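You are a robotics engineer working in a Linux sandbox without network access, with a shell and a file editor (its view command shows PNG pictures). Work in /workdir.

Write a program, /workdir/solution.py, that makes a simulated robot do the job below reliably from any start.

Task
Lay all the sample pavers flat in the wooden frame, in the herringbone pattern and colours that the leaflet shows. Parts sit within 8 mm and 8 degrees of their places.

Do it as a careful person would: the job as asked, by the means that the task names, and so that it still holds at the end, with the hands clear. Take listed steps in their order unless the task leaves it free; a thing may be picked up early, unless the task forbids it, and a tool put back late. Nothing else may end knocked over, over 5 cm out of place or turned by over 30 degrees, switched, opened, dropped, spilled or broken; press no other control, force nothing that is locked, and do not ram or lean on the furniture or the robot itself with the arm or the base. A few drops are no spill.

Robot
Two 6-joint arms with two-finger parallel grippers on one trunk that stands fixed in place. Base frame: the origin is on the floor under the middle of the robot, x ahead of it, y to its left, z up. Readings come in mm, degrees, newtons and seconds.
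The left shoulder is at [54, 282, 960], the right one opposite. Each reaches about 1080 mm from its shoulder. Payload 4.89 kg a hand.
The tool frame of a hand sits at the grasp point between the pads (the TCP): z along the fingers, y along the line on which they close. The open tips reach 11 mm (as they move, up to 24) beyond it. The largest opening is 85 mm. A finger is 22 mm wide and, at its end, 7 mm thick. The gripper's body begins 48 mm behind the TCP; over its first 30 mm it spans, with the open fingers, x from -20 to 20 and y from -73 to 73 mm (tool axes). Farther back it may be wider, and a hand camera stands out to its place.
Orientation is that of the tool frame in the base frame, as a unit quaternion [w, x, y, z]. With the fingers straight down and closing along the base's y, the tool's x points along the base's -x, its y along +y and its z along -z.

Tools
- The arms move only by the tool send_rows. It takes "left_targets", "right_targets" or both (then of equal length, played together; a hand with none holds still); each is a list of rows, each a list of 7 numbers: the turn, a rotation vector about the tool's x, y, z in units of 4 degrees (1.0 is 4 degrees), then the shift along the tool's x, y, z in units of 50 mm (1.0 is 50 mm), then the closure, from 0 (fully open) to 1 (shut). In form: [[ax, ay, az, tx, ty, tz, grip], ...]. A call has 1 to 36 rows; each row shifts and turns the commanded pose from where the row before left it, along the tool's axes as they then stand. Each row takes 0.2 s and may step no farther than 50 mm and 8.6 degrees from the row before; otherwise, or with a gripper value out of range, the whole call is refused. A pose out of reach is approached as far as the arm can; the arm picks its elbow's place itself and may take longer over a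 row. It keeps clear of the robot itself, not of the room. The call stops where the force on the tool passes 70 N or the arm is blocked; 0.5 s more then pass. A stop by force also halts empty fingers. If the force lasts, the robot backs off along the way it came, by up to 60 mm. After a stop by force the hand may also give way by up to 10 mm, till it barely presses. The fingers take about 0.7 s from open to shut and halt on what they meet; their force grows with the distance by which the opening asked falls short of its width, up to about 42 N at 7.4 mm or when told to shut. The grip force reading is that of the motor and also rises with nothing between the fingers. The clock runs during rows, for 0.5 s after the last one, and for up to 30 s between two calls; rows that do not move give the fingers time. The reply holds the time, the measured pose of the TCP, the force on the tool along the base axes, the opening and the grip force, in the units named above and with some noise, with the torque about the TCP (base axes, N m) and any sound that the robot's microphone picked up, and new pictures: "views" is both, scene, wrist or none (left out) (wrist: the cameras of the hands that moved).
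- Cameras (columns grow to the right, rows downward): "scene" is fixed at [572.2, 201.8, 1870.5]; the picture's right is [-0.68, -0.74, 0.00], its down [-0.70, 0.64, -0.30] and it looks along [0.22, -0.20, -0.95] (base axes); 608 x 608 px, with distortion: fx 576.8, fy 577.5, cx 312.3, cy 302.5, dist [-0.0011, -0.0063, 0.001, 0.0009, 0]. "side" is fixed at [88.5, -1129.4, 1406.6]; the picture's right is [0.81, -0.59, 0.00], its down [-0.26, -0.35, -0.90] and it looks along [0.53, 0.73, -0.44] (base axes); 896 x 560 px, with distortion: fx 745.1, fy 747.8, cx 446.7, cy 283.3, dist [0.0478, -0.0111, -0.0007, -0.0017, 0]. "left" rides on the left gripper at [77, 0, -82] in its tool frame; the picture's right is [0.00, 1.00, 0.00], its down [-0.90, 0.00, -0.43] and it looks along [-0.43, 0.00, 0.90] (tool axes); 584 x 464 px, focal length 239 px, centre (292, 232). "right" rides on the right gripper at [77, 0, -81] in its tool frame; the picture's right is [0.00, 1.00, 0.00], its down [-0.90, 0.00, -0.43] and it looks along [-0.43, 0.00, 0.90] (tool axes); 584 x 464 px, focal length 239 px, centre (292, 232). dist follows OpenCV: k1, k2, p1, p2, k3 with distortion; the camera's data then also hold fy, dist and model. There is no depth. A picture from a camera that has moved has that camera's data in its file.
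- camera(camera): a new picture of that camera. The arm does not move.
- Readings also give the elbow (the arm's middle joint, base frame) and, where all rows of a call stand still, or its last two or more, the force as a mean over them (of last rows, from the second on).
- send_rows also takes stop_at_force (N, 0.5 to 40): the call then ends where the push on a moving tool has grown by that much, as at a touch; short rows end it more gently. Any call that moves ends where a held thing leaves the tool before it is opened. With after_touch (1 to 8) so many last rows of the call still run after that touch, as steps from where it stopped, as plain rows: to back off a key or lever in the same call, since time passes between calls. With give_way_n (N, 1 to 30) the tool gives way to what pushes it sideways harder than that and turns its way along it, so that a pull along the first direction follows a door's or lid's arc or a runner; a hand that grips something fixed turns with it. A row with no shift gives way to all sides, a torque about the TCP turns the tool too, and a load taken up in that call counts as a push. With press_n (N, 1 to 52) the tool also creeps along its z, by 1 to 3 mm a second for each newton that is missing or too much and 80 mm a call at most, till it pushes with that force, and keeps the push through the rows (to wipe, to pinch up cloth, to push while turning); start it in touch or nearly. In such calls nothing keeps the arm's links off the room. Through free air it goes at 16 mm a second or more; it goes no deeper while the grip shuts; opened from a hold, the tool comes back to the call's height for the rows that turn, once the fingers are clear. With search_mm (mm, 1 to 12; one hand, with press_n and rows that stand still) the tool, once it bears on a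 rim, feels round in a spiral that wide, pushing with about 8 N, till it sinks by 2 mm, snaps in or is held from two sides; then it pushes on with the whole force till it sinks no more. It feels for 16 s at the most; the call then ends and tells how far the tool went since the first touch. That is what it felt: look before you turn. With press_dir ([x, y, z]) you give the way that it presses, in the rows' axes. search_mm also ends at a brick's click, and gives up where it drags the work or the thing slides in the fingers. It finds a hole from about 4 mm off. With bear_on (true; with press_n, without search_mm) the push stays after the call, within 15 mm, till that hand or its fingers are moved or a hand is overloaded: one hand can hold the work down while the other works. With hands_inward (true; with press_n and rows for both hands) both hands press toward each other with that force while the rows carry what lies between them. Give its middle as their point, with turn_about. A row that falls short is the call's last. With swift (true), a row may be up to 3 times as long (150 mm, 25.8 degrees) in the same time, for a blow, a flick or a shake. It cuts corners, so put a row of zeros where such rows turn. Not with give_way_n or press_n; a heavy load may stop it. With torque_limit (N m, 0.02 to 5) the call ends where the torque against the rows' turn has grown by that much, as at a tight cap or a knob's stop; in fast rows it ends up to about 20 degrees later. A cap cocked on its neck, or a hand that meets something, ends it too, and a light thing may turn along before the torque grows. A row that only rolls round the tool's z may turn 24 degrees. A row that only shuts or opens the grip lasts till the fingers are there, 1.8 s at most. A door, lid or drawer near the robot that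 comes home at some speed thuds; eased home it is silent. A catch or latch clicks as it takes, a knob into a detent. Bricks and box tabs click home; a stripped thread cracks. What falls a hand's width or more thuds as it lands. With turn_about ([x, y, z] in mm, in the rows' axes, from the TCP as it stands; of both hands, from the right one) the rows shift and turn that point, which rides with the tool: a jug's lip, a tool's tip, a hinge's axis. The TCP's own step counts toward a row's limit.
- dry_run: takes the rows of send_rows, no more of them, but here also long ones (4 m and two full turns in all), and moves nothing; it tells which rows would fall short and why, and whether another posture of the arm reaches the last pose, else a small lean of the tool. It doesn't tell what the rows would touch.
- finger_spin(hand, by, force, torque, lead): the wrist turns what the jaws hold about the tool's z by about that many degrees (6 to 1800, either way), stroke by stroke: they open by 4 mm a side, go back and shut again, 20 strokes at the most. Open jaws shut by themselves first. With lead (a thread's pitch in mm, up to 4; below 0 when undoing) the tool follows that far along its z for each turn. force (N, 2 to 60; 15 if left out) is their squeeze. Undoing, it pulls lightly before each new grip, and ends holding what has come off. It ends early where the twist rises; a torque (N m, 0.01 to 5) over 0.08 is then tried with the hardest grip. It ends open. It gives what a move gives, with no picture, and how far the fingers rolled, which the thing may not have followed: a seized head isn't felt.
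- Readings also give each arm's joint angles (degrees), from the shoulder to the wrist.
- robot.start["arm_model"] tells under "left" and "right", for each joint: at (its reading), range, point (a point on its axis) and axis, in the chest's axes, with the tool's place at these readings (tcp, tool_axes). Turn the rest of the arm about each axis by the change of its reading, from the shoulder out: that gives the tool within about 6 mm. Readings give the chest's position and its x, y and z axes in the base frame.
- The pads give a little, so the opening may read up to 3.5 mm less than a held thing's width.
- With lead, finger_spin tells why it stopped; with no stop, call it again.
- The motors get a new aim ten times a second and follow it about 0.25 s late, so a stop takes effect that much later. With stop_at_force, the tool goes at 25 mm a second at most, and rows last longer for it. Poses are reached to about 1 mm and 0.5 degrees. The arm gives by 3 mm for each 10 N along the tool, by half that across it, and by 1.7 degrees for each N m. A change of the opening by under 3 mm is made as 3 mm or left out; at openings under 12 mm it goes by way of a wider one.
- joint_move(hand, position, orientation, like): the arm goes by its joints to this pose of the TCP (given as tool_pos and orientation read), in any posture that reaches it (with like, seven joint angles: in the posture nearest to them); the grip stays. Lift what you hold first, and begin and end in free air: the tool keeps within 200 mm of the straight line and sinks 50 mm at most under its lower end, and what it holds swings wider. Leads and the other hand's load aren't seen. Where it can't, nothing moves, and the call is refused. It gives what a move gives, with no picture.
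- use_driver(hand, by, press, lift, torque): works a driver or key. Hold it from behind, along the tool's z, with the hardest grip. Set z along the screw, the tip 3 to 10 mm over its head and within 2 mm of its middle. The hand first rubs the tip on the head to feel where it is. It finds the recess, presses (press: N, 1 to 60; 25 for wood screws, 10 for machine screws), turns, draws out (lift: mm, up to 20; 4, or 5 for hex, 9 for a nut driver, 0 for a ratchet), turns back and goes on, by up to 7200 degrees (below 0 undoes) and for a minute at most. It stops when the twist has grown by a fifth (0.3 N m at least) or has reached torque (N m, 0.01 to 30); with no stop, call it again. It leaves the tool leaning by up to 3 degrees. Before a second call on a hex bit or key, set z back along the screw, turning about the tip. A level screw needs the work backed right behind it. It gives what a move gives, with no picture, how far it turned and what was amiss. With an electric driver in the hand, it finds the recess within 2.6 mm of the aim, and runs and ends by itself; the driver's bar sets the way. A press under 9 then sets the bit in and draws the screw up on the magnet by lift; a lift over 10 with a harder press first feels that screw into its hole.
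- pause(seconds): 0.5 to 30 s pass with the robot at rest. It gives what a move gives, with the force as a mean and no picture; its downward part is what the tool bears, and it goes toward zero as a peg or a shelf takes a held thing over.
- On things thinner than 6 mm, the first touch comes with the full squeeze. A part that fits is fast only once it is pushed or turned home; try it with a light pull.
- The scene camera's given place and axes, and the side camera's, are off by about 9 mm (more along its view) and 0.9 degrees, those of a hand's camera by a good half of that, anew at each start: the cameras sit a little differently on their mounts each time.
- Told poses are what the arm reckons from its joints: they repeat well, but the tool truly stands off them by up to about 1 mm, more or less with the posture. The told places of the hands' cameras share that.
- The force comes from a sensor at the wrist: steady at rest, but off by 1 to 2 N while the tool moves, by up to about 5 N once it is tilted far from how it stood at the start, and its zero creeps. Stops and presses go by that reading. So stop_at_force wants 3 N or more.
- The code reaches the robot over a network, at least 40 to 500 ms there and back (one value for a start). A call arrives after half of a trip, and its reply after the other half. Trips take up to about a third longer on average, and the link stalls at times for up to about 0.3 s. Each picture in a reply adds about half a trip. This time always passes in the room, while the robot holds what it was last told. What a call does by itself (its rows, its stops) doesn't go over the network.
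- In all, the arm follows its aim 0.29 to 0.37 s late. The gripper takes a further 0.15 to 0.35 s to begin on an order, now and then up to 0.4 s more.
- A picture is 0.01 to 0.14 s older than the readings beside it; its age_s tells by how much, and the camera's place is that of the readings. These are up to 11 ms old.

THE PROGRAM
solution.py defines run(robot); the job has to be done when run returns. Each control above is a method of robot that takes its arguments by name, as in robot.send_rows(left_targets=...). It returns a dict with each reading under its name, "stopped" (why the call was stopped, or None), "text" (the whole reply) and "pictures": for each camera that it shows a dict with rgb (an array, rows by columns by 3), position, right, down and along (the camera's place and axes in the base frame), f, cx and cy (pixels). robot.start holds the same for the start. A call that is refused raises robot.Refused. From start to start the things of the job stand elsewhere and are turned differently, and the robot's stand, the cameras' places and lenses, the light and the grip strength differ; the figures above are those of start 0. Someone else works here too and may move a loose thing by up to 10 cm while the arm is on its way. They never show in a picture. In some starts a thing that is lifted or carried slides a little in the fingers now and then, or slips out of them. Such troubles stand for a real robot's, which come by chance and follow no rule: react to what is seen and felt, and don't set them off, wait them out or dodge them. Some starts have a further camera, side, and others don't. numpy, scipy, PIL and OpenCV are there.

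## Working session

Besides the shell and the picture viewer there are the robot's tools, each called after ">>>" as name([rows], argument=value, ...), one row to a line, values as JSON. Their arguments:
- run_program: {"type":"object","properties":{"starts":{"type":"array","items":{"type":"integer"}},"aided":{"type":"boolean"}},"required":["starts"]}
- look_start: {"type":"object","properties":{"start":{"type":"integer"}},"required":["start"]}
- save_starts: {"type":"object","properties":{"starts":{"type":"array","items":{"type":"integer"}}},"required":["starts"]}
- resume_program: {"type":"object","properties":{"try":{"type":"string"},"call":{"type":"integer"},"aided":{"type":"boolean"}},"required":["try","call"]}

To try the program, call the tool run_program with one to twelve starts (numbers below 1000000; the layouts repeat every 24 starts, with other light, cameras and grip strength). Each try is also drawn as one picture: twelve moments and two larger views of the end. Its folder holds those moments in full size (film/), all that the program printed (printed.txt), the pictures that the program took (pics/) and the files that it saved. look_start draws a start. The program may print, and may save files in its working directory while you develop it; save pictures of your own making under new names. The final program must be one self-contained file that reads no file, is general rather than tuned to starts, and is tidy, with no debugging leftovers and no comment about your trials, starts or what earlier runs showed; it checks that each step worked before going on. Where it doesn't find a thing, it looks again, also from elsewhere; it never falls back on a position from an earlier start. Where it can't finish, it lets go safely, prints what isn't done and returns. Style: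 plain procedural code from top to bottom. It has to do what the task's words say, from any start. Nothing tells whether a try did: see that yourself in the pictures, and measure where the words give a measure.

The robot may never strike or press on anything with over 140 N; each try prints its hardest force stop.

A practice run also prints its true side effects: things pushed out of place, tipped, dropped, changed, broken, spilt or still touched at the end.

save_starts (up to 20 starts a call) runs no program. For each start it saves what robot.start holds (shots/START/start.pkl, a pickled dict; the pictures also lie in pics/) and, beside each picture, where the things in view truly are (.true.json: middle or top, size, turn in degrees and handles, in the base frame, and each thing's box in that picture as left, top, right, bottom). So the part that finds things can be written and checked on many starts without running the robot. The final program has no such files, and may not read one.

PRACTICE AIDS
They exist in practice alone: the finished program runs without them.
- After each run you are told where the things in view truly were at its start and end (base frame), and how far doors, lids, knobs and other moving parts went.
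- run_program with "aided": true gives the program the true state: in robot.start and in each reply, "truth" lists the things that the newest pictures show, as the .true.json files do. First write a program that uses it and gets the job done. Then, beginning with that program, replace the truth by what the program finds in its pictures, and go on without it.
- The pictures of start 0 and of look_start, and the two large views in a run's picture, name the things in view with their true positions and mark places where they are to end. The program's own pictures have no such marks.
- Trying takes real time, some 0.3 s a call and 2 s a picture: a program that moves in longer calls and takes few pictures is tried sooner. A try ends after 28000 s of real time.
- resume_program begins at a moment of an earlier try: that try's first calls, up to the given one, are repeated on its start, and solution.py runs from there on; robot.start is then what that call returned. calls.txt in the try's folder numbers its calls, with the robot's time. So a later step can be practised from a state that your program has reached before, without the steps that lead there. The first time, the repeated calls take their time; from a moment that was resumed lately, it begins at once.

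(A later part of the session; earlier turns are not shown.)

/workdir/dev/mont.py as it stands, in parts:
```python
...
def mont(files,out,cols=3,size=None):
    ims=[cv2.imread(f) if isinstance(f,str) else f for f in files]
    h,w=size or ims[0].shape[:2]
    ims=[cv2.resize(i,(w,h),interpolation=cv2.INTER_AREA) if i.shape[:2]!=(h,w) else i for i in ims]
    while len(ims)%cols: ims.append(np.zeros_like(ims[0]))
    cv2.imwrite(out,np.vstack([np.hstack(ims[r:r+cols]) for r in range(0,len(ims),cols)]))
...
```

```bash
cd /workdir; cut -c1-400 $(ls -d runs/* | tail -1)/printed.txt | sed 's/  */ /g'
```

```text
move [ 806.44 -146.04 830. ] err [-0.04 0.44 -0.3 ] [0. 0.11 0. ] F [0.0, 0.4, -0.3] None
 rest [ 806.44 -146.04 830. ] err [-0.04 0.34 0.1 ] [ 0. -0.11 0. ] F [-0.3, 0.3, 0.1] None
 down [ 806.44 -146.04 820. ] err [0.06 0.24 0.7 ] [ 0. -0.11 0. ] F [-0.1, 0.6, 0.3] None
 down [ 806.44 -146.04 800. ] err [0.06 0.44 0.3 ] [ 0. -0.11 0. ] F [0.3, 0.0, 0.2] None
move [827.59 -17.45 830. ] err [0.21 0.55 0.9 ] [ 0. -0.11 0. ] F [0.2, -0.1, -0.2] None
 rest [827.59 -17.45 830. ] err [0.01 0.85 0.6 ] [ 0.11 -0.11 0. ] F [0.3, -0.2, -0.5] None
 down [827.59 -17.45 820. ] err [0.11 0.75 0.9 ] [ 0. -0.11 0. ] F [0.1, 0.0, -0.3] None
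 down [827.59 -17.45 800. ] err [0.01 0.35 0.8 ] [ 0. -0.11 0. ] F [-0.5, -0.2, 0.5] None
move [817.54 -91.28 830. ] err [-0.04 0.18 0.2 ] [ 0.23 -0.23 0. ] F [0.3, 0.5, -0.4] None
 rest [817.54 -91.28 830. ] err [0.06 0.78 0.2 ] [ 0. -0.11 0. ] F [0.3, 0.7, 0.4] None
 down [817.54 -91.28 820. ] err [0.16 1.08 0.8 ] [ 0. -0.11 0. ] F [0.3, 0.2, 0.6] None
 down [817.54 -91.28 800. ] err [0.46 0.78 1. ] [ 0. -0.11 0. ] F [0.2, 0.2, 0.8] None
move [730.33 -28.52 830. ] err [0.47 0.12 0.8 ] [-0.08 -0.08 0.16] F [0.3, 0.1, -0.2] None
 rest [730.33 -28.52 830. ] err [0.57 0.12 0.6 ] [-0.08 -0.08 0.16] F [0.5, 0.1, 0.0] None
 down [730.33 -28.52 820. ] err [0.37 0.22 0.3 ] [-0.08 -0.08 0. ] F [0.1, -0.1, 0.0] None
 down [730.33 -28.52 800. ] err [0.57 0.52 0.3 ] [-0.08 -0.08 0. ] F [0.4, -0.1, 0.7] None
move [ 817.56 -164.87 830. ] err [0.04 0.37 0.3 ] [ 0.23 0. -0.11] F [0.4, 0.8, -0.2] None
 rest [ 817.56 -164.87 830. ] err [0.04 0.47 0.3 ] [0.23 0. 0. ] F [0.5, 0.7, -0.1] None
 down [ 817.56 -164.87 820. ] err [0.44 0.27 0.4 ] [0.23 0. 0. ] F [0.5, 0.4, 1.5] None
 down [ 817.56 -164.87 800. ] err [-0.06 0.37 0.1 ] [0.23 0. 0. ] F [0.2, -0.2, 0.6] None
move [ 765.97 -115.46 830. ] err [ 0.43 0.66 -0.3 ] [0. 0. 0.] F [1.0, 0.2, 0.4] None
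 rest [ 765.97 -115.46 830. ] err [ 0.33 0.96 -0.5 ] [-0.08 0.24 0. ] F [1.0, 0.0, 0.0] None
 down [ 765.97 -115.46 820. ] err [0.63 0.96 0.1 ] [-0.08 0.08 0. ] F [0.0, -0.2, 0.6] None
 down [ 765.97 -115.46 800. ] err [-0.07 0.76 -0.5 ] [-0.08 0.24 0. ] F [0.3, 0.1, 0.6] None
tiny [ 766.27 -115.46 800. ] err [ 0.73 0.16 -0.3 ] [-0.08 0.24 0. ] F [0.2, 0.6, 0.3] None
tiny [ 766.57 -115.46 800. ] err [ 0.43 0.16 -0.3 ] [-0.08 0.24 0. ] F [0.2, 0.5, 0.3] None
tiny [ 766.87 -115.46 800. ] err [ 0.13 0.16 -0.3 ] [-0.08 0.24 0. ] F [0.1, 0.5, 0.2] None
tiny [ 767.17 -115.46 800. ] err [ 0.33 0.96 -0.4 ] [-0.08 0.24 0. ] F [-0.1, 0.5, -0.1] None
tiny [ 766.87 -115.46 800. ] err [ 0.63 0.86 -0.4 ] [-0.08 0.24 0. ] F [-0.2, 0.4, 0.2] None
tiny [ 766.57 -115.46 800. ] err [ 0.13 0.26 -0.3 ] [-0.08 0.24 0. ] F [0.1, 0.3, 0.1] None
tiny [ 766.27 -115.46 800. ] err [ 0.53 0.36 -0.2 ] [-0.08 0.24 0. ] F [-0.3, 0.4, -0.2] None
tiny [ 765.97 -115.46 800. ] err [ 0.83 0.36 -0.2 ] [-0.08 0.24 0. ] F [0.0, 0.5, -0.2] None
tiny [ 765.97 -115.16 800. ] err [ 0.33 0.76 -0.1 ] [-0.08 0.24 0. ] F [0.0, 0.0, -0.1] None
tiny [ 765.97 -114.86 800. ] err [ 0.33 0.46 -0.1 ] [-0.08 0.24 0. ] F [0.2, 0.1, 0.0] None
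tiny [ 765.97 -114.56 800. ] err [ 0.73 0.86 -0.2 ] [-0.08 0.08 0. ] F [0.4, 0.1, -0.2] None
tiny [ 765.97 -114.86 800. ] err [ 0.73 1.16 -0.3 ] [-0.08 0.24 0. ] F [0.4, 0.0, -0.4] None
tiny [ 765.97 -115.16 800. ] err [ 0.13 0.36 -0.2 ] [-0.08 0.24 0. ] F [0.4, 0.2, -0.2] None
tiny [ 765.97 -115.46 800. ] err [ 0.13 0.66 -0.2 ] [-0.08 0.24 0. ] F [0.3, 0.2, -0.1] None
tiny [ 765.97 -115.76 800. ] err [ 0.93 0.46 -0.4 ] [-0.08 0.24 0. ] F [0.0, 0.1, -0.3] None
park [ 500. -450. 1000.] err [-0.9 0.5 -0.5] [ 0.34 -0.34 0.11] F [-0.1, 0.4, 0.5] None
a t 55.8 pos [700.4 380.3 949.8] err [ 0.4 0.3 -0.2] [-0.29 0.35 -0.14] w 0.0 gf 33.8 F [-0.1, 0.2, -0.1] q [-8.6, 23.5, 0.0, 90.1, 113.3, 89.8, 71.4] None
a t 58.5 pos [899.4 386.5 901.2] err [-0.6 0.5 1.2] [ 0.25 0.07 -0.04] w 0.0 gf 33.8 F [-0.5, -0.2, -0.5] q [-6.8, 53.9, 0.0, 46.0, 99.9, 90.2, 153.2] None
b t 60.1 pos [1026.1 388.5 856.8] err [0.1 0.5 1.02] [ 0.18 -0.17 0.13] w 0.0 gf 33.7 F [0.2, 0.4, -0.4] q [-6.9, 63.3, 0.0, 46.8, 140.1, 86.7, 154.1] None
b t 61.4 pos [1056.5 387.4 795.9] err [ 0.5 -0.6 0.12] [-0.17 -0.12 0.15] w 0.0 gf 33.4 F [-0.2, 0.6, 0.1] q [-6.7, 73.5, 0.0, 35.2, 138.7, 86.6, 154.4] None
touch t 63.5 pos [1056.6 387.5 789.2] err [ 0.6 -0.5 13.42] [-0.3 -0.21 0.12] w 0.0 gf 33.9 F [0.6, 0.7, 0.7] q [-6.7, 74.0, 0.0, 35.2, 139.2, 86.5, 154.4] stopped in row 7 (left hand): the force on the tool changed by as much as was asked; the commanded pose now lies on the row's line, as far along as the tool got
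press t 64.9 pos [1056.7 387.4 789.2] err [ 0.1 -0.1 2. ] [ 0.23 0.09 -0.33] w 0.0 gf 33.5 F [0.5, 0.4, 3.2] q [-6.7, 74.1, 0.0, 34.8, 138.7, 86.6, 153.8] None
 truth [1072.0, 386.0, 752.0] -40.0 0
drag t 67.1 pos [1017.4 387.9 789. ] err [ 0.7 0.5 -0.2] [ 0.16 -0.28 0.12] w 0.0 gf 33.9 F [2.7, 1.0, 3.2] q [-7.0, 66.7, 0.0, 50.5, 147.4, 86.7, 154.1] None
 truth [1033.0, 387.0, 752.0] -39.0 0
drag t 69.6 pos [957.6 388.4 789.3] err [0.2 0.5 0.3] [-0.22 -0.23 0.25] w 0.0 gf 33.7 F [3.9, 0.6, 6.5] q [-7.6, 58.6, 0.0, 67.8, 156.4, 86.1, 153.7] None
 truth [974.0, 387.0, 752.0] -39.0 0
up t 70.9 pos [956.9 388.2 833.8] err [-0.7 -0.2 -5.5] [ 0.11 0.21 -0.24] w 0.0 gf 33.4 F [0.4, 0.9, -0.7] q [-7.6, 54.9, 0.0, 67.5, 151.9, 86.2, 153.1] None
 truth [973.0, 387.0, 752.0] -39.0 0
{'stopped': None, 'text': 'left hand would fall short: row 4 (row 4: joint 3 at its end (1 is at the shoulder); short by 7.0 mm and 0.0 degrees; no clear posture reaches the last pose from here)', 'left hand would fall short': 'row 4 (row 4: joint 3 at its end (1 is at the shoulder); short by 7.0 mm and 0.0 degrees; no clear posture reaches the last pose from here)', 'truth': [{'name': 'grey half 
```

```bash
cd /workdir; cat > dev/fitframe.py <<'E'
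import pickle,numpy as np,cv2,sys
from scipy.spatial.transform import Rotation as Rot
from scipy.optimize import least_squares
np.set_printoptions(precision=2,suppress=True,linewidth=200)
L=pickle.load(open('runs/003_start0/log.pkl','rb'))
pics=[(t,r['pictures']['right']) for t,r in L if r.get('pictures') and 'right' in r['pictures'] and t in('cam','b','c','d','e','f','look','up')]
print([t for t,p in pics])
def cam(p,d):
    R=np.array([p['right'],p['down'],p['along']]).T; R=Rot.from_matrix(R).as_matrix()
    return p['position']+R@d[:3], R@Rot.from_rotvec(np.radians(d[3:6])).as_matrix()
def proj(c,P):
    Q=(P-c[0])@c[1]; return Q[...,:2]/Q[...,2:]*239.4+[291.5,231.5]
def segs(x,eye=None):
    A,B,a,b,top,sx,sy,lx=x[9:17]
    S=[]
    for s in (1,-1):
        S+=[((-A+4,s*B,top),(A-4,s*B,top),(0,s,0),0),((s*A,-B+4,top),(s*A,B-4,top),(s,0,0),0)]
        S+=[((-a+4,s*b,top),(a-4,s*b,top),(0,-s,0),1),((s*a,-b+4,top),(s*a,b-4,top),(-s,0,0),1)]
        S+=[((-a+4,s*b,750),(a-4,s*b,750),(0,-s,0),2),((s*a,-b+4,750),(s*a,b-4,750),(-s,0,0),2)]
    return S
def W(x,P):
    return np.asarray(P,float)@Rot.from_euler('z',x[8],degrees=True).as_matrix().T+[x[6],x[7],0]
x=np.array([0,0,0,0,0,0,793,-62,-90,189,105,169,85,770,179,95,50.])
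r=1.5
def pts(x,c):
    P=[];T=[];K=[];V=[]
    for a,b,n,k in segs(x):
        a,b=W(x,a),W(x,b); n=W(x,n)-W(x,(0,0,0)); t=(b-a)/np.linalg.norm(b-a)
        p=a+(b-a)*np.linspace(0,1,40)[:,None]
        vis=(c[0]-a)@n
        if k<2:
            core=p-r*n-[0,0,r]; m=np.cross(t,core-c[0]); m/=np.linalg.norm(m,axis=1)[:,None]; m*=np.sign(m@(n+[0,0,1]))[:,None]
            p=core+r*m; ok=vis<0
        else: ok=vis>30
        P.append(p);T.append(np.tile(t,(40,1)));K+=[k]*40;V+=[ok]*40
    return np.vstack(P),np.vstack(T),np.array(K),np.array(V)
for rng in (14,10,6,4,3,2,2):
    obs=[]
    for t,p in pics:
        c=cam(p,x); P,T,K,V=pts(x,c); u=proj(c,P); d=proj(c,P+T)-u; d/=np.linalg.norm(d,axis=1)[:,None]; n=d[:,::-1]*[1,-1]
        im=p['rgb'].astype('f4')/[112,128,105]; F=np.dstack([im[...,0]-im[...,1],im[...,2]-im[...,1],.25*im[...,1]]).astype('f4'); F=cv2.GaussianBlur(F,(0,0),.8)
        s=np.arange(-rng-1,rng+1.1,.5); g=u[:,None]+n[:,None]*s[:,None]
        pr=sum(cv2.remap(F,(g+d[:,None]*k).astype('f4'),None,cv2.INTER_LINEAR) for k in(-2,-1,0,1,2))/5
        m=np.linalg.norm(pr[:,2:]-pr[:,:-2],axis=2); i=m[:,1:-1].argmax(1)+1; ar=np.arange(len(u))
        a_,b_,c_=m[ar,i-1],m[ar,i],m[ar,i+1]; off=s[i+1]+.25*(a_-c_)/(a_-2*b_+c_-1e-9)
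        ok=V&(b_>0.05)&(b_>=a_)&(b_>=c_)&(u>5).all(1)&(u<[578,458]).all(1)&(pr[...,2].min(1)>0.09)&((u[:,1]<250)|(abs(u[:,0]-292)<35))&((P-c[0])@c[1][:,2]>10)
        obs.append((ok,u+n*off[:,None],n,K))
    def res(x,sep=False):
        R=[]
        for (t,p),(ok,q,n,K) in zip(pics,obs):
            c=cam(p,x); R.append(((proj(c,pts(x,c)[0])-q)*n).sum(1)[ok])
        return R if sep else np.concatenate(R+[x[:3]/50,(x[14:]-[179,95,50])])
    x=least_squares(res,x,loss='cauchy',f_scale=rng/6).x
    print(rng,x)
for (t,p),R,o in zip(pics,res(x,True),obs): print(t,len(R),np.median(abs(R)),[np.median(abs(R[o[3][o[0]]==k])).round(2) for k in range(3) if (o[3][o[0]]==k).any()])
E
python3 dev/fitframe.py
```

```text
['cam', 'b', 'c', 'd', 'e', 'f', 'look', 'up']
14 [  1.13   1.96   4.04  -0.11  -0.18   0.69 796.24 -50.87 -90.43 185.43 102.73 168.97  85.09 767.9  179.    95.    50.  ]
10 [ -0.38   2.17   5.85   0.19   0.13   0.35 795.84 -50.08 -90.05 186.79 103.57 167.27  83.85 764.51 179.    95.    50.  ]
6 [ -0.43   2.72   5.     0.21   0.15   0.29 795.77 -50.04 -89.99 186.79 103.6  167.07  84.07 765.53 179.    95.    50.  ]
4 [ -0.51   2.68   5.     0.2    0.17   0.27 795.73 -50.04 -89.95 186.82 103.64 167.01  84.01 765.5  179.    95.    50.  ]
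3 [ -0.51   2.73   4.95   0.21   0.17   0.27 795.72 -50.03 -89.96 186.84 103.67 167.04  84.04 765.54 179.    95.    50.  ]
2 [ -0.53   2.66   4.93   0.2    0.17   0.26 795.71 -50.03 -89.95 186.86 103.7  167.05  84.05 765.52 179.    95.    50.  ]
2 [ -0.52   2.7    4.94   0.21   0.17   0.26 795.71 -50.04 -89.95 186.84 103.68 167.05  84.05 765.55 179.    95.    50.  ]
cam 166 0.06252008273566594 [np.float64(0.06), np.float64(0.07)]
b 62 0.11917976291208704 [np.float64(0.11), np.float64(0.05), np.float64(0.35)]
c 99 0.09960033068814049 [np.float64(0.1), np.float64(0.1), np.float64(0.05)]
d 88 0.08983690323823848 [np.float64(0.09), np.float64(0.03)]
e 45 0.04819056682928969 [np.float64(0.05), np.float64(0.05)]
f 45 0.12061005488343324 [np.float64(0.12), np.float64(0.29)]
look 35 0.0734704041443954 [np.float64(0.07)]
up 34 0.09348039836677734 [np.float64(0.1), np.float64(0.03)]
```

```bash
cd /workdir; cat > dev/t_col2.py <<'E'
import pickle,numpy as np,cv2,sys
sys.path.insert(0,'dev'); from mont import mont
np.set_printoptions(precision=2,suppress=True,linewidth=200)
L=pickle.load(open('runs/003_start0/log.pkl','rb'))
for t,r in L:
    if r.get('pictures') and 'right' in r['pictures']:
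        im=cv2.blur(r['pictures']['right']['rgb'].astype('f4'),(3,3))+1
        ch=np.log(im[...,[0,2]]/im[...,[1]]); m=np.array([-.11,-.17])
        for k in range(4):
            sel=(np.linalg.norm(ch-m,axis=2)<.06)&(im[...,1]>60); m=ch[sel].mean(0)
        print(t,m,sel.mean().round(2),np.percentile(im[sel][:,1],[10,50,90]))
        def at(u,v): return np.array([*(ch[v-2:v+3,u-2:u+3].mean((0,1))-m),np.log(im[v-2:v+3,u-2:u+3,1].mean()/120)])
        if t=='cam': print('wood',at(200,88),at(125,150),'inner',at(450,170),at(300,248),'sand',at(300,170),at(200,130),'label',at(243,87),'white',at(290,395),'finger',at(100,420),at(170,310),at(185,310),'beige side',at(120,35),'red side',at(108,150))
        if t=='look': print('floor',at(480,100),at(450,380),'base',at(385,220))
        if t=='leaf': print('wall',at(100,230),'white',at(330,200))
E
python3 dev/t_col2.py
```

```text
start [-0.11 -0.2 ] 0.22 [111.78 138.56 151.56]
a [-0.1 -0.2] 0.35 [ 90.44 113.44 126.11]
cam [-0.1  -0.19] 0.35 [ 90.67 113.67 126.  ]
wood [ 0.42 -0.39 -0.01] [ 0.43 -0.37 -0.17] inner [ 0.51 -0.71 -0.87] [ 0.46 -0.59 -0.81] sand [ 0.24 -0.11  0.28] [ 0.24 -0.1   0.28] label [-0.07  0.58 -0.19] white [0.16 0.09 0.48] finger [ 0.18  0.01 -1.63] [ 0.15  0.05 -1.09] [ 0.13  0.01 -1.17] beige side [ 0.27 -0.18  0.12] red side [ 0.17 -0.   -0.91]
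b [-0.1  -0.19] 0.26 [ 92.33 117.   128.56]
c [-0.1 -0.2] 0.33 [ 82.44 112.11 130.44]
d [-0.1  -0.19] 0.23 [ 85.33 107.33 142.56]
e [-0.1 -0.2] 0.28 [ 91.11 113.89 132.78]
f [-0.1 -0.2] 0.26 [ 84.   101.11 117.56]
look [-0.09 -0.2 ] 0.24 [ 71.11  94.44 121.44]
floor [ 0.16  0.08 -0.44] [ 0.16  0.02 -1.76] base [ 0.15  0.07 -1.17]
down [-0.09 -0.2 ] 0.3 [ 69.    83.67 118.44]
grip [-0.09 -0.2 ] 0.29 [ 70.89  86.33 121.11]
lift [-0.09 -0.2 ] 0.21 [ 73.44  94.89 120.78]
carry [-0.1 -0.2] 0.23 [ 76.89  98.11 115.11]
hover [-0.1 -0.2] 0.19 [ 75.78  96.   113.89]
open [-0.1 -0.2] 0.15 [ 75.22 104.33 124.67]
up [-0.1 -0.2] 0.26 [ 85.89 110.67 126.22]
leaf [-0.11 -0.21] 0.24 [ 80.44  97.78 108.34]
wall [-0.01  0.01 -0.2 ] white [0.17 0.09 0.25]
```

```bash
cd /workdir; cat > dev/p1_head.py <<'E'
"""Lay the sample pavers in the wooden frame, in the herringbone pattern of the leaflet.

Lengths are in mm and angles in degrees. A pose is a 4 x 4 matrix in the base frame.
"""
import itertools
from types import SimpleNamespace as Record

import cv2
import numpy as np
from scipy.optimize import least_squares, linear_sum_assignment
from scipy.spatial.transform import Rotation

# ---------------------------------------------------------------- the kit

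HALF_SIZE = {"red": np.array([40.75, 20.0, 12.0]),
             "beige": np.array([40.75, 20.0, 12.0]),
             "grey": np.array([20.0, 20.0, 12.0])}
THICK = 24.0            # of a paver
PITCH = 41.5            # of the pattern's grid
ROUNDING = 1.5          # radius of the edges of pavers and rails

# The frame's own axes start in the middle of the sand bed, with x to the right
# and y away from whoever stands at the label.
FRAME_INNER = np.array([167.0, 84.0])
FRAME_OUTER = np.array([187.0, 104.0])
RAIL_TOP = 16.0         # over the bed
BED_HEIGHT = 10.0       # over the table

# The leaflet's steps in their order: colour, then column and row of the paver's middle
# on the 8 x 4 grid, counted from the far left. Red lies along the frame, beige across it.
PATTERN = [("grey", 0, 0), ("beige", 1, 0.5), ("beige", 0, 1.5),
           ("red", 0.5, 3), ("red", 1.5, 2), ("grey", 2, 0),
           ("grey", 2, 3), ("red", 2.5, 1), ("red", 3.5, 0),
           ("beige", 3, 2.5), ("beige", 4, 1.5), ("beige", 5, 0.5),
           ("red", 4.5, 3), ("grey", 6, 0), ("grey", 7, 0),
           ("red", 6.5, 1), ("red", 5.5, 2), ("grey", 6, 3), ("beige", 7, 2.5)]

# Colours as log(R / G) and log(B / G), each less that of the table top.
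HUES = {"table": (0.0, 0.0), "red": (0.88, -0.07), "beige": (0.27, -0.15),
        "grey": (0.14, 0.14), "wood": (0.44, -0.42), "blue": (-0.07, 0.58)}
LABEL = {name: index for index, name in enumerate([*HUES, "white", "hidden"])}

# The stretch in front of the robot where the search for the kit begins.
WORK_LOW, WORK_HIGH, WORK_HEIGHT = np.array([450.0, -850.0]), np.array([1300.0, 850.0]), 740.0

# ---------------------------------------------------------------- geometry

CORNERS = np.array(list(itertools.product((-1.0, 1.0), repeat=3)))


def make_pose(place, yaw=0.0):
    pose = np.eye(4)
    cos, sin = np.cos(np.radians(yaw)), np.sin(np.radians(yaw))
    pose[:2, :2] = [[cos, -sin], [sin, cos]]
    pose[:3, 3] = place
    return pose


def twist(six):
    """The pose for a shift (first three numbers) and a rotation vector (last three)."""
    pose = np.eye(4)
    pose[:3, :3] = cv2.Rodrigues(np.radians(np.asarray(six[3:], float)))[0]
    pose[:3, 3] = six[:3]
    return pose


def untwist(pose):
    return np.array([*pose[:3, 3], *Rotation.from_matrix(pose[:3, :3]).as_rotvec(degrees=True)])


def inverse(pose):
    return np.linalg.inv(pose)


def apply(pose, points):
    return np.asarray(points) @ pose[:3, :3].T + pose[:3, 3]


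def shifted(pose, by):
    return make_pose(by) @ pose


def yaw_of(pose):
    return np.degrees(np.arctan2(pose[1, 0], pose[0, 0]))


def wrap(angle, period=360.0):
    return (angle + period / 2) % period - period / 2


def unit(vectors):
    return vectors / np.maximum(np.linalg.norm(vectors, axis=-1, keepdims=True), 1e-9)


def grid(*axes):
    return np.stack(np.meshgrid(*axes, indexing="ij"), -1).reshape(-1, len(axes))


def make_box(pose, half, colour=None):
    return Record(pose=pose, half=np.asarray(half, float), colour=colour)


def make_paver(colour, pose):
    return make_box(pose, HALF_SIZE[colour], colour)


def corners_of(box):
    return apply(box.pose, CORNERS * box.half)


def distance_to(box, points):
    """Signed distance of points from a box."""
    beyond = np.abs(apply(inverse(box.pose), points)) - box.half
    return np.linalg.norm(np.maximum(beyond, 0), axis=-1) + np.minimum(beyond.max(-1), 0)


def rails_of(frame):
    """The frame's two long and two short rails."""
    middle, half = (FRAME_OUTER + FRAME_INNER) / 2, (FRAME_OUTER - FRAME_INNER) / 2
    level, height = (RAIL_TOP - BED_HEIGHT) / 2, (RAIL_TOP + BED_HEIGHT) / 2
    return ([make_box(frame @ make_pose([0, side * middle[1], level]), [FRAME_OUTER[0], half[1], height], "wood")
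             for side in (-1, 1)]
            + [make_box(frame @ make_pose([side * middle[0], 0, level]), [half[0], FRAME_INNER[1], height], "wood")
               for side in (-1, 1)])


def slot_pose(slot):
    """Where a paver of the pattern belongs, in the frame's axes."""
    colour, column, row = PATTERN[slot]
    return make_pose([(column - 3.5) * PITCH, (1.5 - row) * PITCH, THICK / 2], 90 if colour == "beige" else 0)

E
cat > dev/p2_see.py <<'E'

# ---------------------------------------------------------------- pictures

def project(view, points):
    """Pixels and depths of points."""
    local = (np.asarray(points) - view.pose[:3, 3]) @ view.pose[:3, :3]
    return local[..., :2] / np.maximum(local[..., 2:], 1.0) * view.focal + view.centre, local[..., 2]


def back_project(view, pixels, height):
    """Where the rays through pixels meet a level plane."""
    flat = (np.asarray(pixels, float) - view.centre) / view.focal
    rays = np.concatenate([flat, np.ones_like(flat[..., :1])], -1) @ view.pose[:3, :3].T
    return view.pose[:3, 3] + rays * (height - view.pose[2, 3]) / np.minimum(rays[..., 2:], -0.02)


def pixel_values(view, image, points, outside):
    pixels, depth = project(view, points)
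    column, row = np.rint(np.clip(pixels, -1, 1e4)).astype(int).T
    inside = (depth.T > 1) & (column >= 0) & (row >= 0) & (column < image.shape[1]) & (row < image.shape[0])
    values = image[row * inside, column * inside]
    values[~inside] = outside
    return values.T


def labels_at(view, points):
    return pixel_values(view, view.labels, points, LABEL["hidden"])


def outline_mask(view, points, grow=0):
    """The pixels inside the convex outline of points."""
    mask = np.zeros(view.rgb.shape[:2], np.uint8)
    pixels, depth = project(view, points)
    if (depth > 1).sum() >= 3:
        hull = cv2.convexHull(np.rint(np.clip(pixels[depth > 1], -2e4, 2e4) * 8).astype(np.int32))
        cv2.fillConvexPoly(mask, hull, 1, shift=3)
        if grow:
            cv2.polylines(mask, [hull], True, 1, 2 * grow + 1, shift=3)
    return mask > 0


def hues_of(rgb):
    rgb = rgb + 2.0
    return np.log(rgb[..., [0, 2]] / rgb[..., [1]])


def table_colour(view, frame):
    """The commonest colour on the work area round the frame."""
    spots = grid(np.arange(600.0, 1100, 5), np.arange(-600.0, 600, 5), [WORK_HEIGHT])
    if frame is not None:
        spots = spots[distance_to(make_box(frame, [*FRAME_OUTER, 500]), spots) > 20]
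    colours = pixel_values(view, cv2.blur(view.rgb, (5, 5)), spots, 0).T
    colours = colours[colours[:, 1] > 0.6 * np.percentile(colours[:, 1], 95) * 0.6 + 10]
    hues = hues_of(colours)
    trials = hues[::max(1, len(hues) // 200)]
    near = np.linalg.norm(hues - trials[:, None], axis=2) < 0.05
    peak = hues[near[near.sum(1).argmax()]].mean(0)
    return np.median(colours[np.linalg.norm(hues - peak, axis=1) < 0.08], axis=0)


def raw_view(picture):
    """A picture as a pinhole camera would have taken it."""
    focal = np.array([picture["f"], picture.get("fy", picture["f"])], float)
    centre = np.array([picture["cx"], picture["cy"]], float) - 0.5
    rgb = np.asarray(picture["rgb"])[..., :3].astype(np.float32)
    if picture.get("dist") is not None:
        matrix = np.array([[focal[0], 0, centre[0]], [0, focal[1], centre[1]], [0, 0, 1]])
        rgb = cv2.undistort(rgb, matrix, np.asarray(picture["dist"], float))
    pose = make_pose(picture["position"])
    pose[:3, :3] = Rotation.from_matrix(np.array([picture[axis] for axis in ("right", "down", "along")]).T).as_matrix()
    return Record(rgb=rgb, focal=focal, centre=centre, told=pose, pose=pose)


def label_view(view, table):
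    """Name each pixel's colour, and prepare the channels in which edges are measured."""
    smooth = cv2.GaussianBlur(view.rgb, (0, 0), 1.0)
    hues = hues_of(smooth) - hues_of(table)
    view.labels = np.argmin([np.sum((hues - np.float32(hue)) ** 2, axis=2) for hue in HUES.values()], axis=0).astype(np.uint8)
    view.labels[(view.labels == LABEL["grey"]) & (smooth[..., 1] > 1.1 * table[1])] = LABEL["white"]
    view.labels[smooth.max(2) == 0] = LABEL["hidden"]
    red, green, blue = np.moveaxis(cv2.GaussianBlur(view.rgb, (0, 0), 0.7) / table, 2, 0)
    view.channels = np.dstack([red - green, blue - green, 0.3 * green]).astype(np.float32)
E
cat > dev/t_lab.py <<'E'
exec(open('dev/p1_head.py').read()); exec(open('dev/p2_see.py').read())
import pickle,sys; sys.path.insert(0,'dev'); from mont import mont
PAL=np.array([[0,110,0],[0,0,255],[120,220,255],[90,90,90],[0,120,220],[255,0,0],[255,255,255],[255,0,255]],'uint8')
out=[]
for s in [int(a) for a in sys.argv[2:]]:
    d=pickle.load(open(f'shots/{s}/start.pkl','rb'))
    v=raw_view(d['pictures'][sys.argv[1]]); t=table_colour(v,None); label_view(v,t); print(s,t)
    out.append(PAL[v.labels])
mont(out,'v/a.png',3)
E
python3 dev/t_lab.py scene 10 18 6 8 23 30 33 37 39
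```

```text
10 [114.34235 102.35617  77.7504 ]
18 [104.16196  112.368164  90.34399 ]
6 [131.71016 138.      111.63293]
8 [129.29156 141.21179 116.38594]
23 [102.90258 114.49465  93.4918 ]
30 [116.25398 124.50125 100.87797]
33 [112.916016 133.6885   114.70142 ]
37 [ 94.495    105.925     91.349686]
39 [107.91963 121.79292 103.91808]
```

View /workdir/v/a.png

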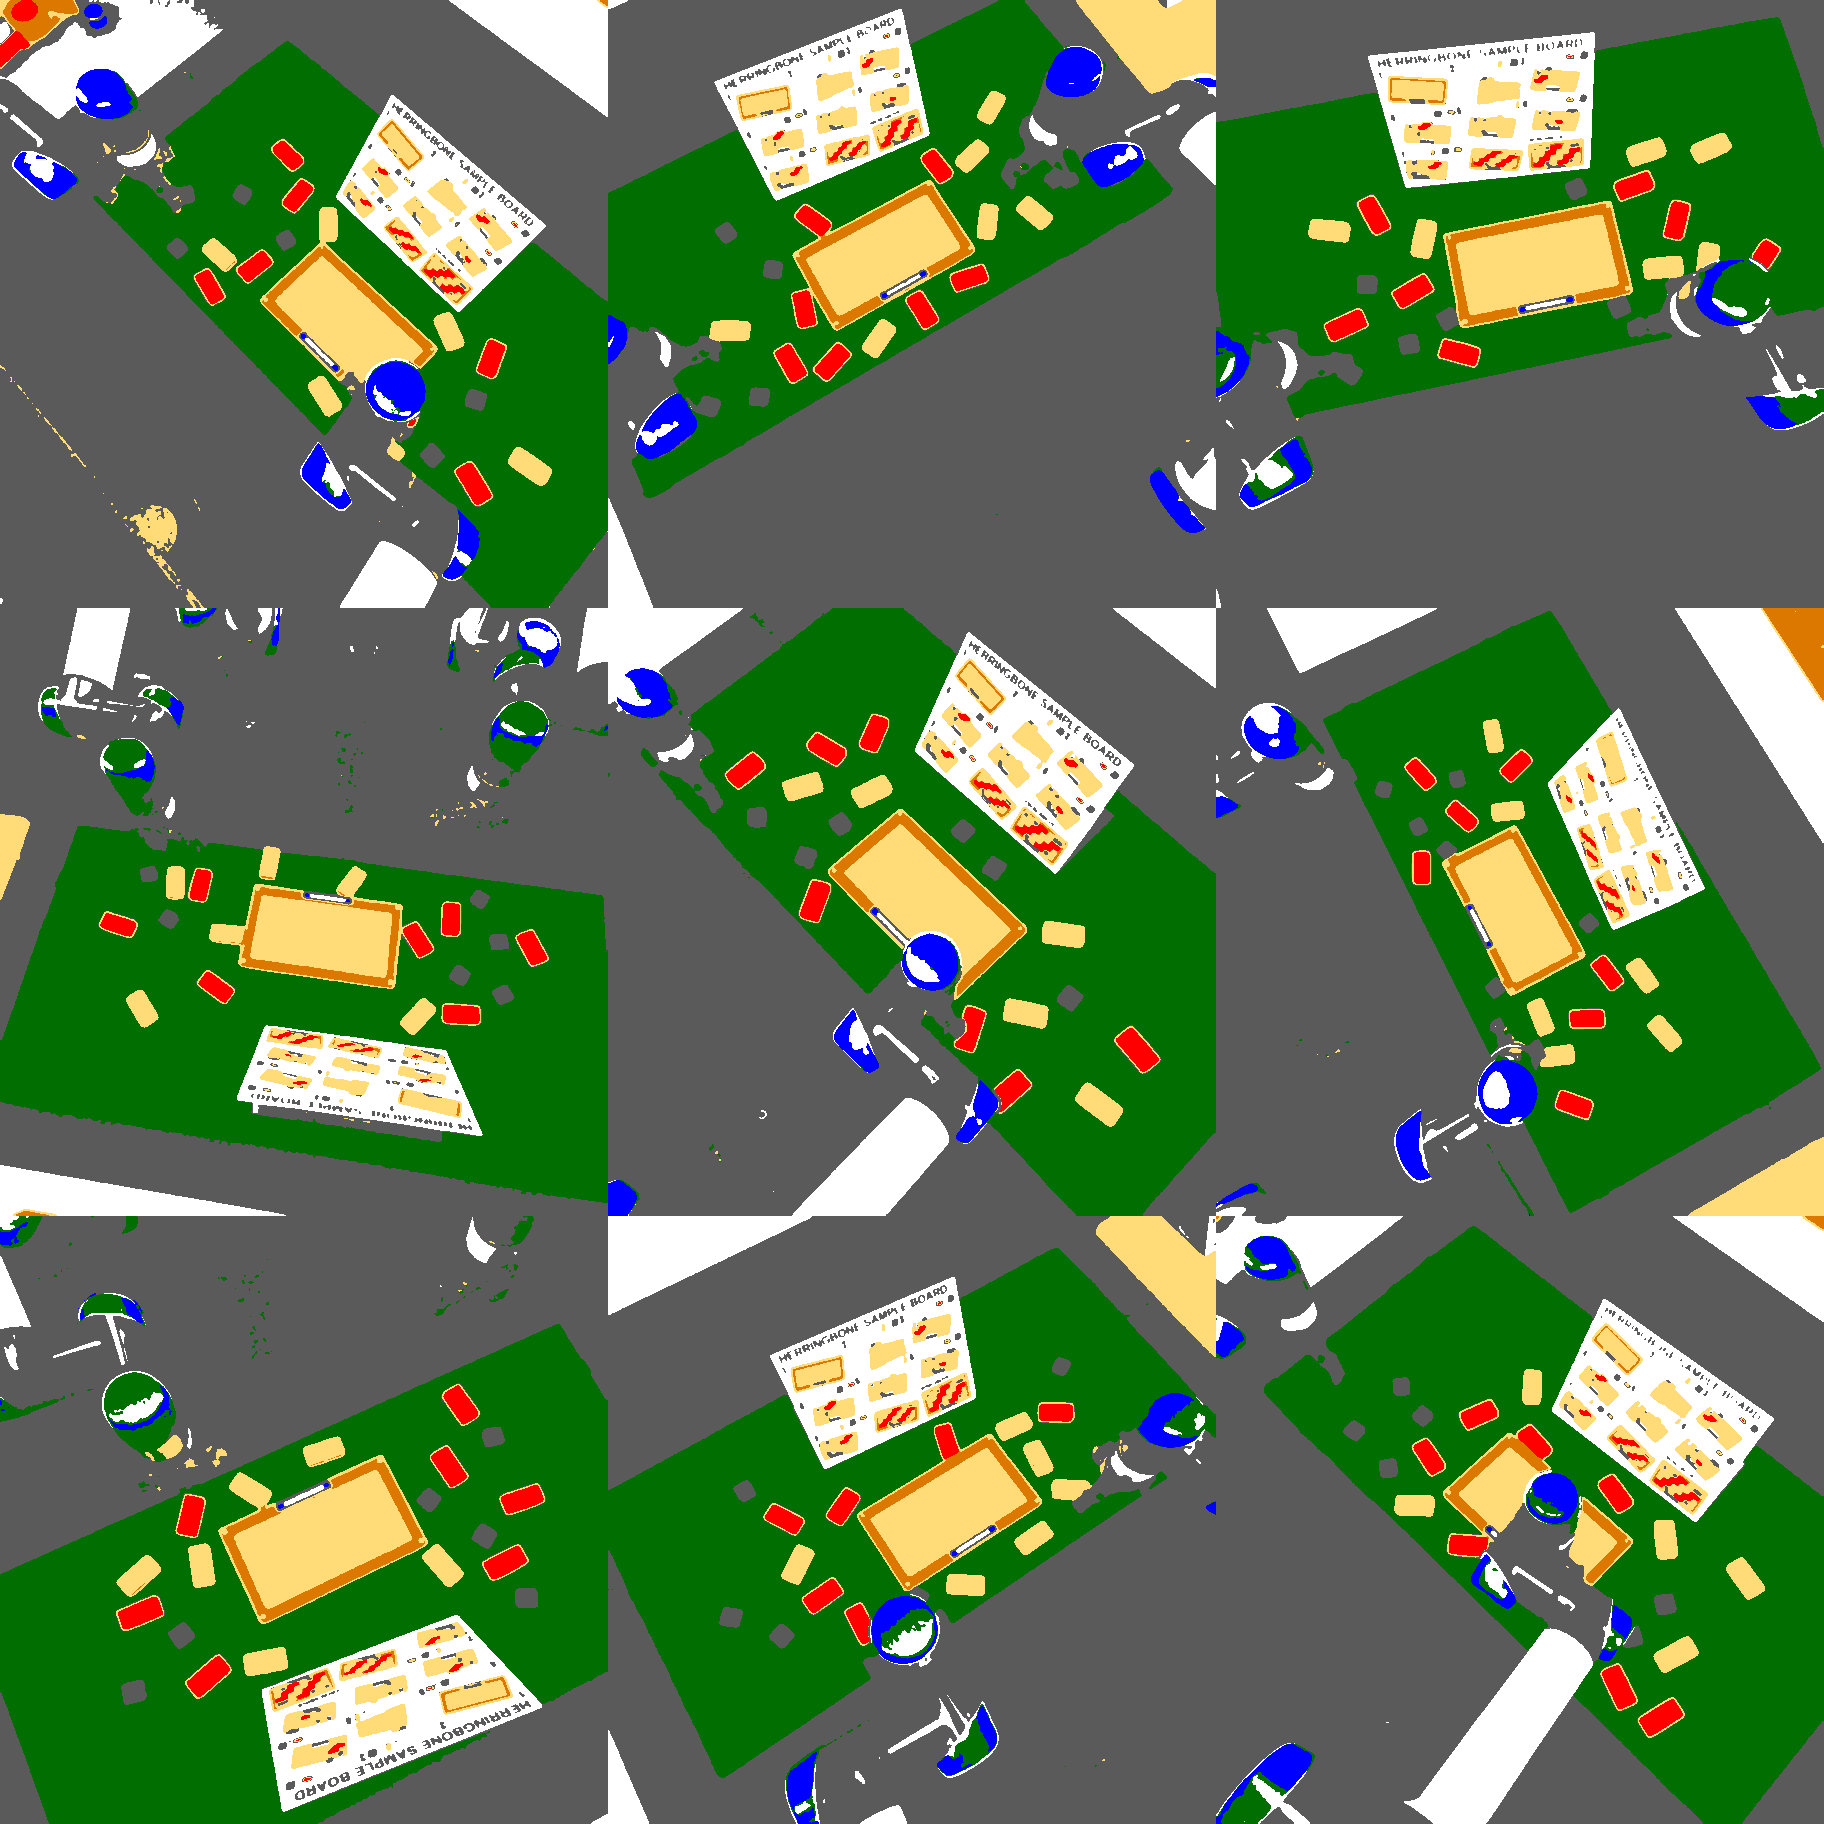

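```bash
cd /workdir; cat > dev/t_leaf.py <<'E'
exec(open('dev/p1_head.py').read()); exec(open('dev/p2_see.py').read())
import pickle,sys
np.set_printoptions(precision=1,suppress=True,linewidth=200)
obs=[]
for s in range(40):
    d=pickle.load(open(f'shots/{s}/start.pkl','rb'))
    for n in ('scene','side'):
        v=raw_view(d['pictures'][n]); label_view(v,table_colour(v,None))
        m=(v.labels==LABEL['white']).astype('uint8'); m=cv2.morphologyEx(m,cv2.MORPH_CLOSE,np.ones((3,3)))
        cs,_=cv2.findContours(m,cv2.RETR_EXTERNAL,cv2.CHAIN_APPROX_SIMPLE)
        for c in cs:
            if cv2.contourArea(c)<8000: continue
            q=cv2.approxPolyDP(c,4,True)[:,0]
            if len(q)!=4 or q.min()<3 or (q>np.array(m.shape[::-1])-4).any(): continue
            P=back_project(v,q,860)
            if abs(P.mean(0)[0]-1100)<150 and abs(P.mean(0)[1])<300: obs.append((s%24,n,v,q))
def corners(x,k):
    w,l,lean,z0=x[:4]; c,s=np.cos(np.radians(lean)),np.sin(np.radians(lean))
    return apply(make_pose([*x[4+3*k:6+3*k],740+z0],x[6+3*k]),[[0,w/2,0],[0,-w/2,0],[l*s,w/2,l*c],[l*s,-w/2,l*c]])
def res(x):
    R=[]
    for k,n,v,q in obs:
        u=project(v,corners(x,k))[0]; i,j=linear_sum_assignment(np.linalg.norm(u[:,None]-q,axis=2)); r=u[i]-q[j]
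        R.append((r-0.8*r.mean(0)).ravel())
    return np.concatenate(R+[(x[4:]-[1020,-50,0]*24)*1e-3])
r=least_squares(res,[400,300,30,0]+[1020,-50,0]*24,loss='soft_l1')
print(len(obs),r.x[:4],np.median(abs(r.fun))); print(r.x[4:].reshape(-1,3).T)
E
python3 dev/t_leaf.py
```

```text
44 [416.9 298.3  29.8   3.4] 0.5222656016440709
[[1052.5 1002.8 1041.7  991.5 1048.7 1032.1 1007.5 1031.2 1021.1 1019.3 1000.2 1012.8 1050.6 1031.3  998.3 1026.2  997.7 1031.4 1034.5 1020.  1034.5 1064.6 1001.5 1029.3]
 [ -50.9   30.1  -53.1 -118.6 -107.   -69.6  101.4 -122.   108.8 -190.3   -0.5   15.4 -207.6  -21.2 -189.9  -95.2   -2.6 -148.8  -96.9  -50.  -117.9    5.4   28.3   14.5]
 [  -2.1   -4.2   -0.     8.7    3.2   -9.1   -5.2   -5.7    1.2   -4.7   -0.7   -8.6    4.5   -5.8    0.9    2.2    1.1    6.7   -6.    -0.     9.6   -0.7    1.1    1.4]]
```

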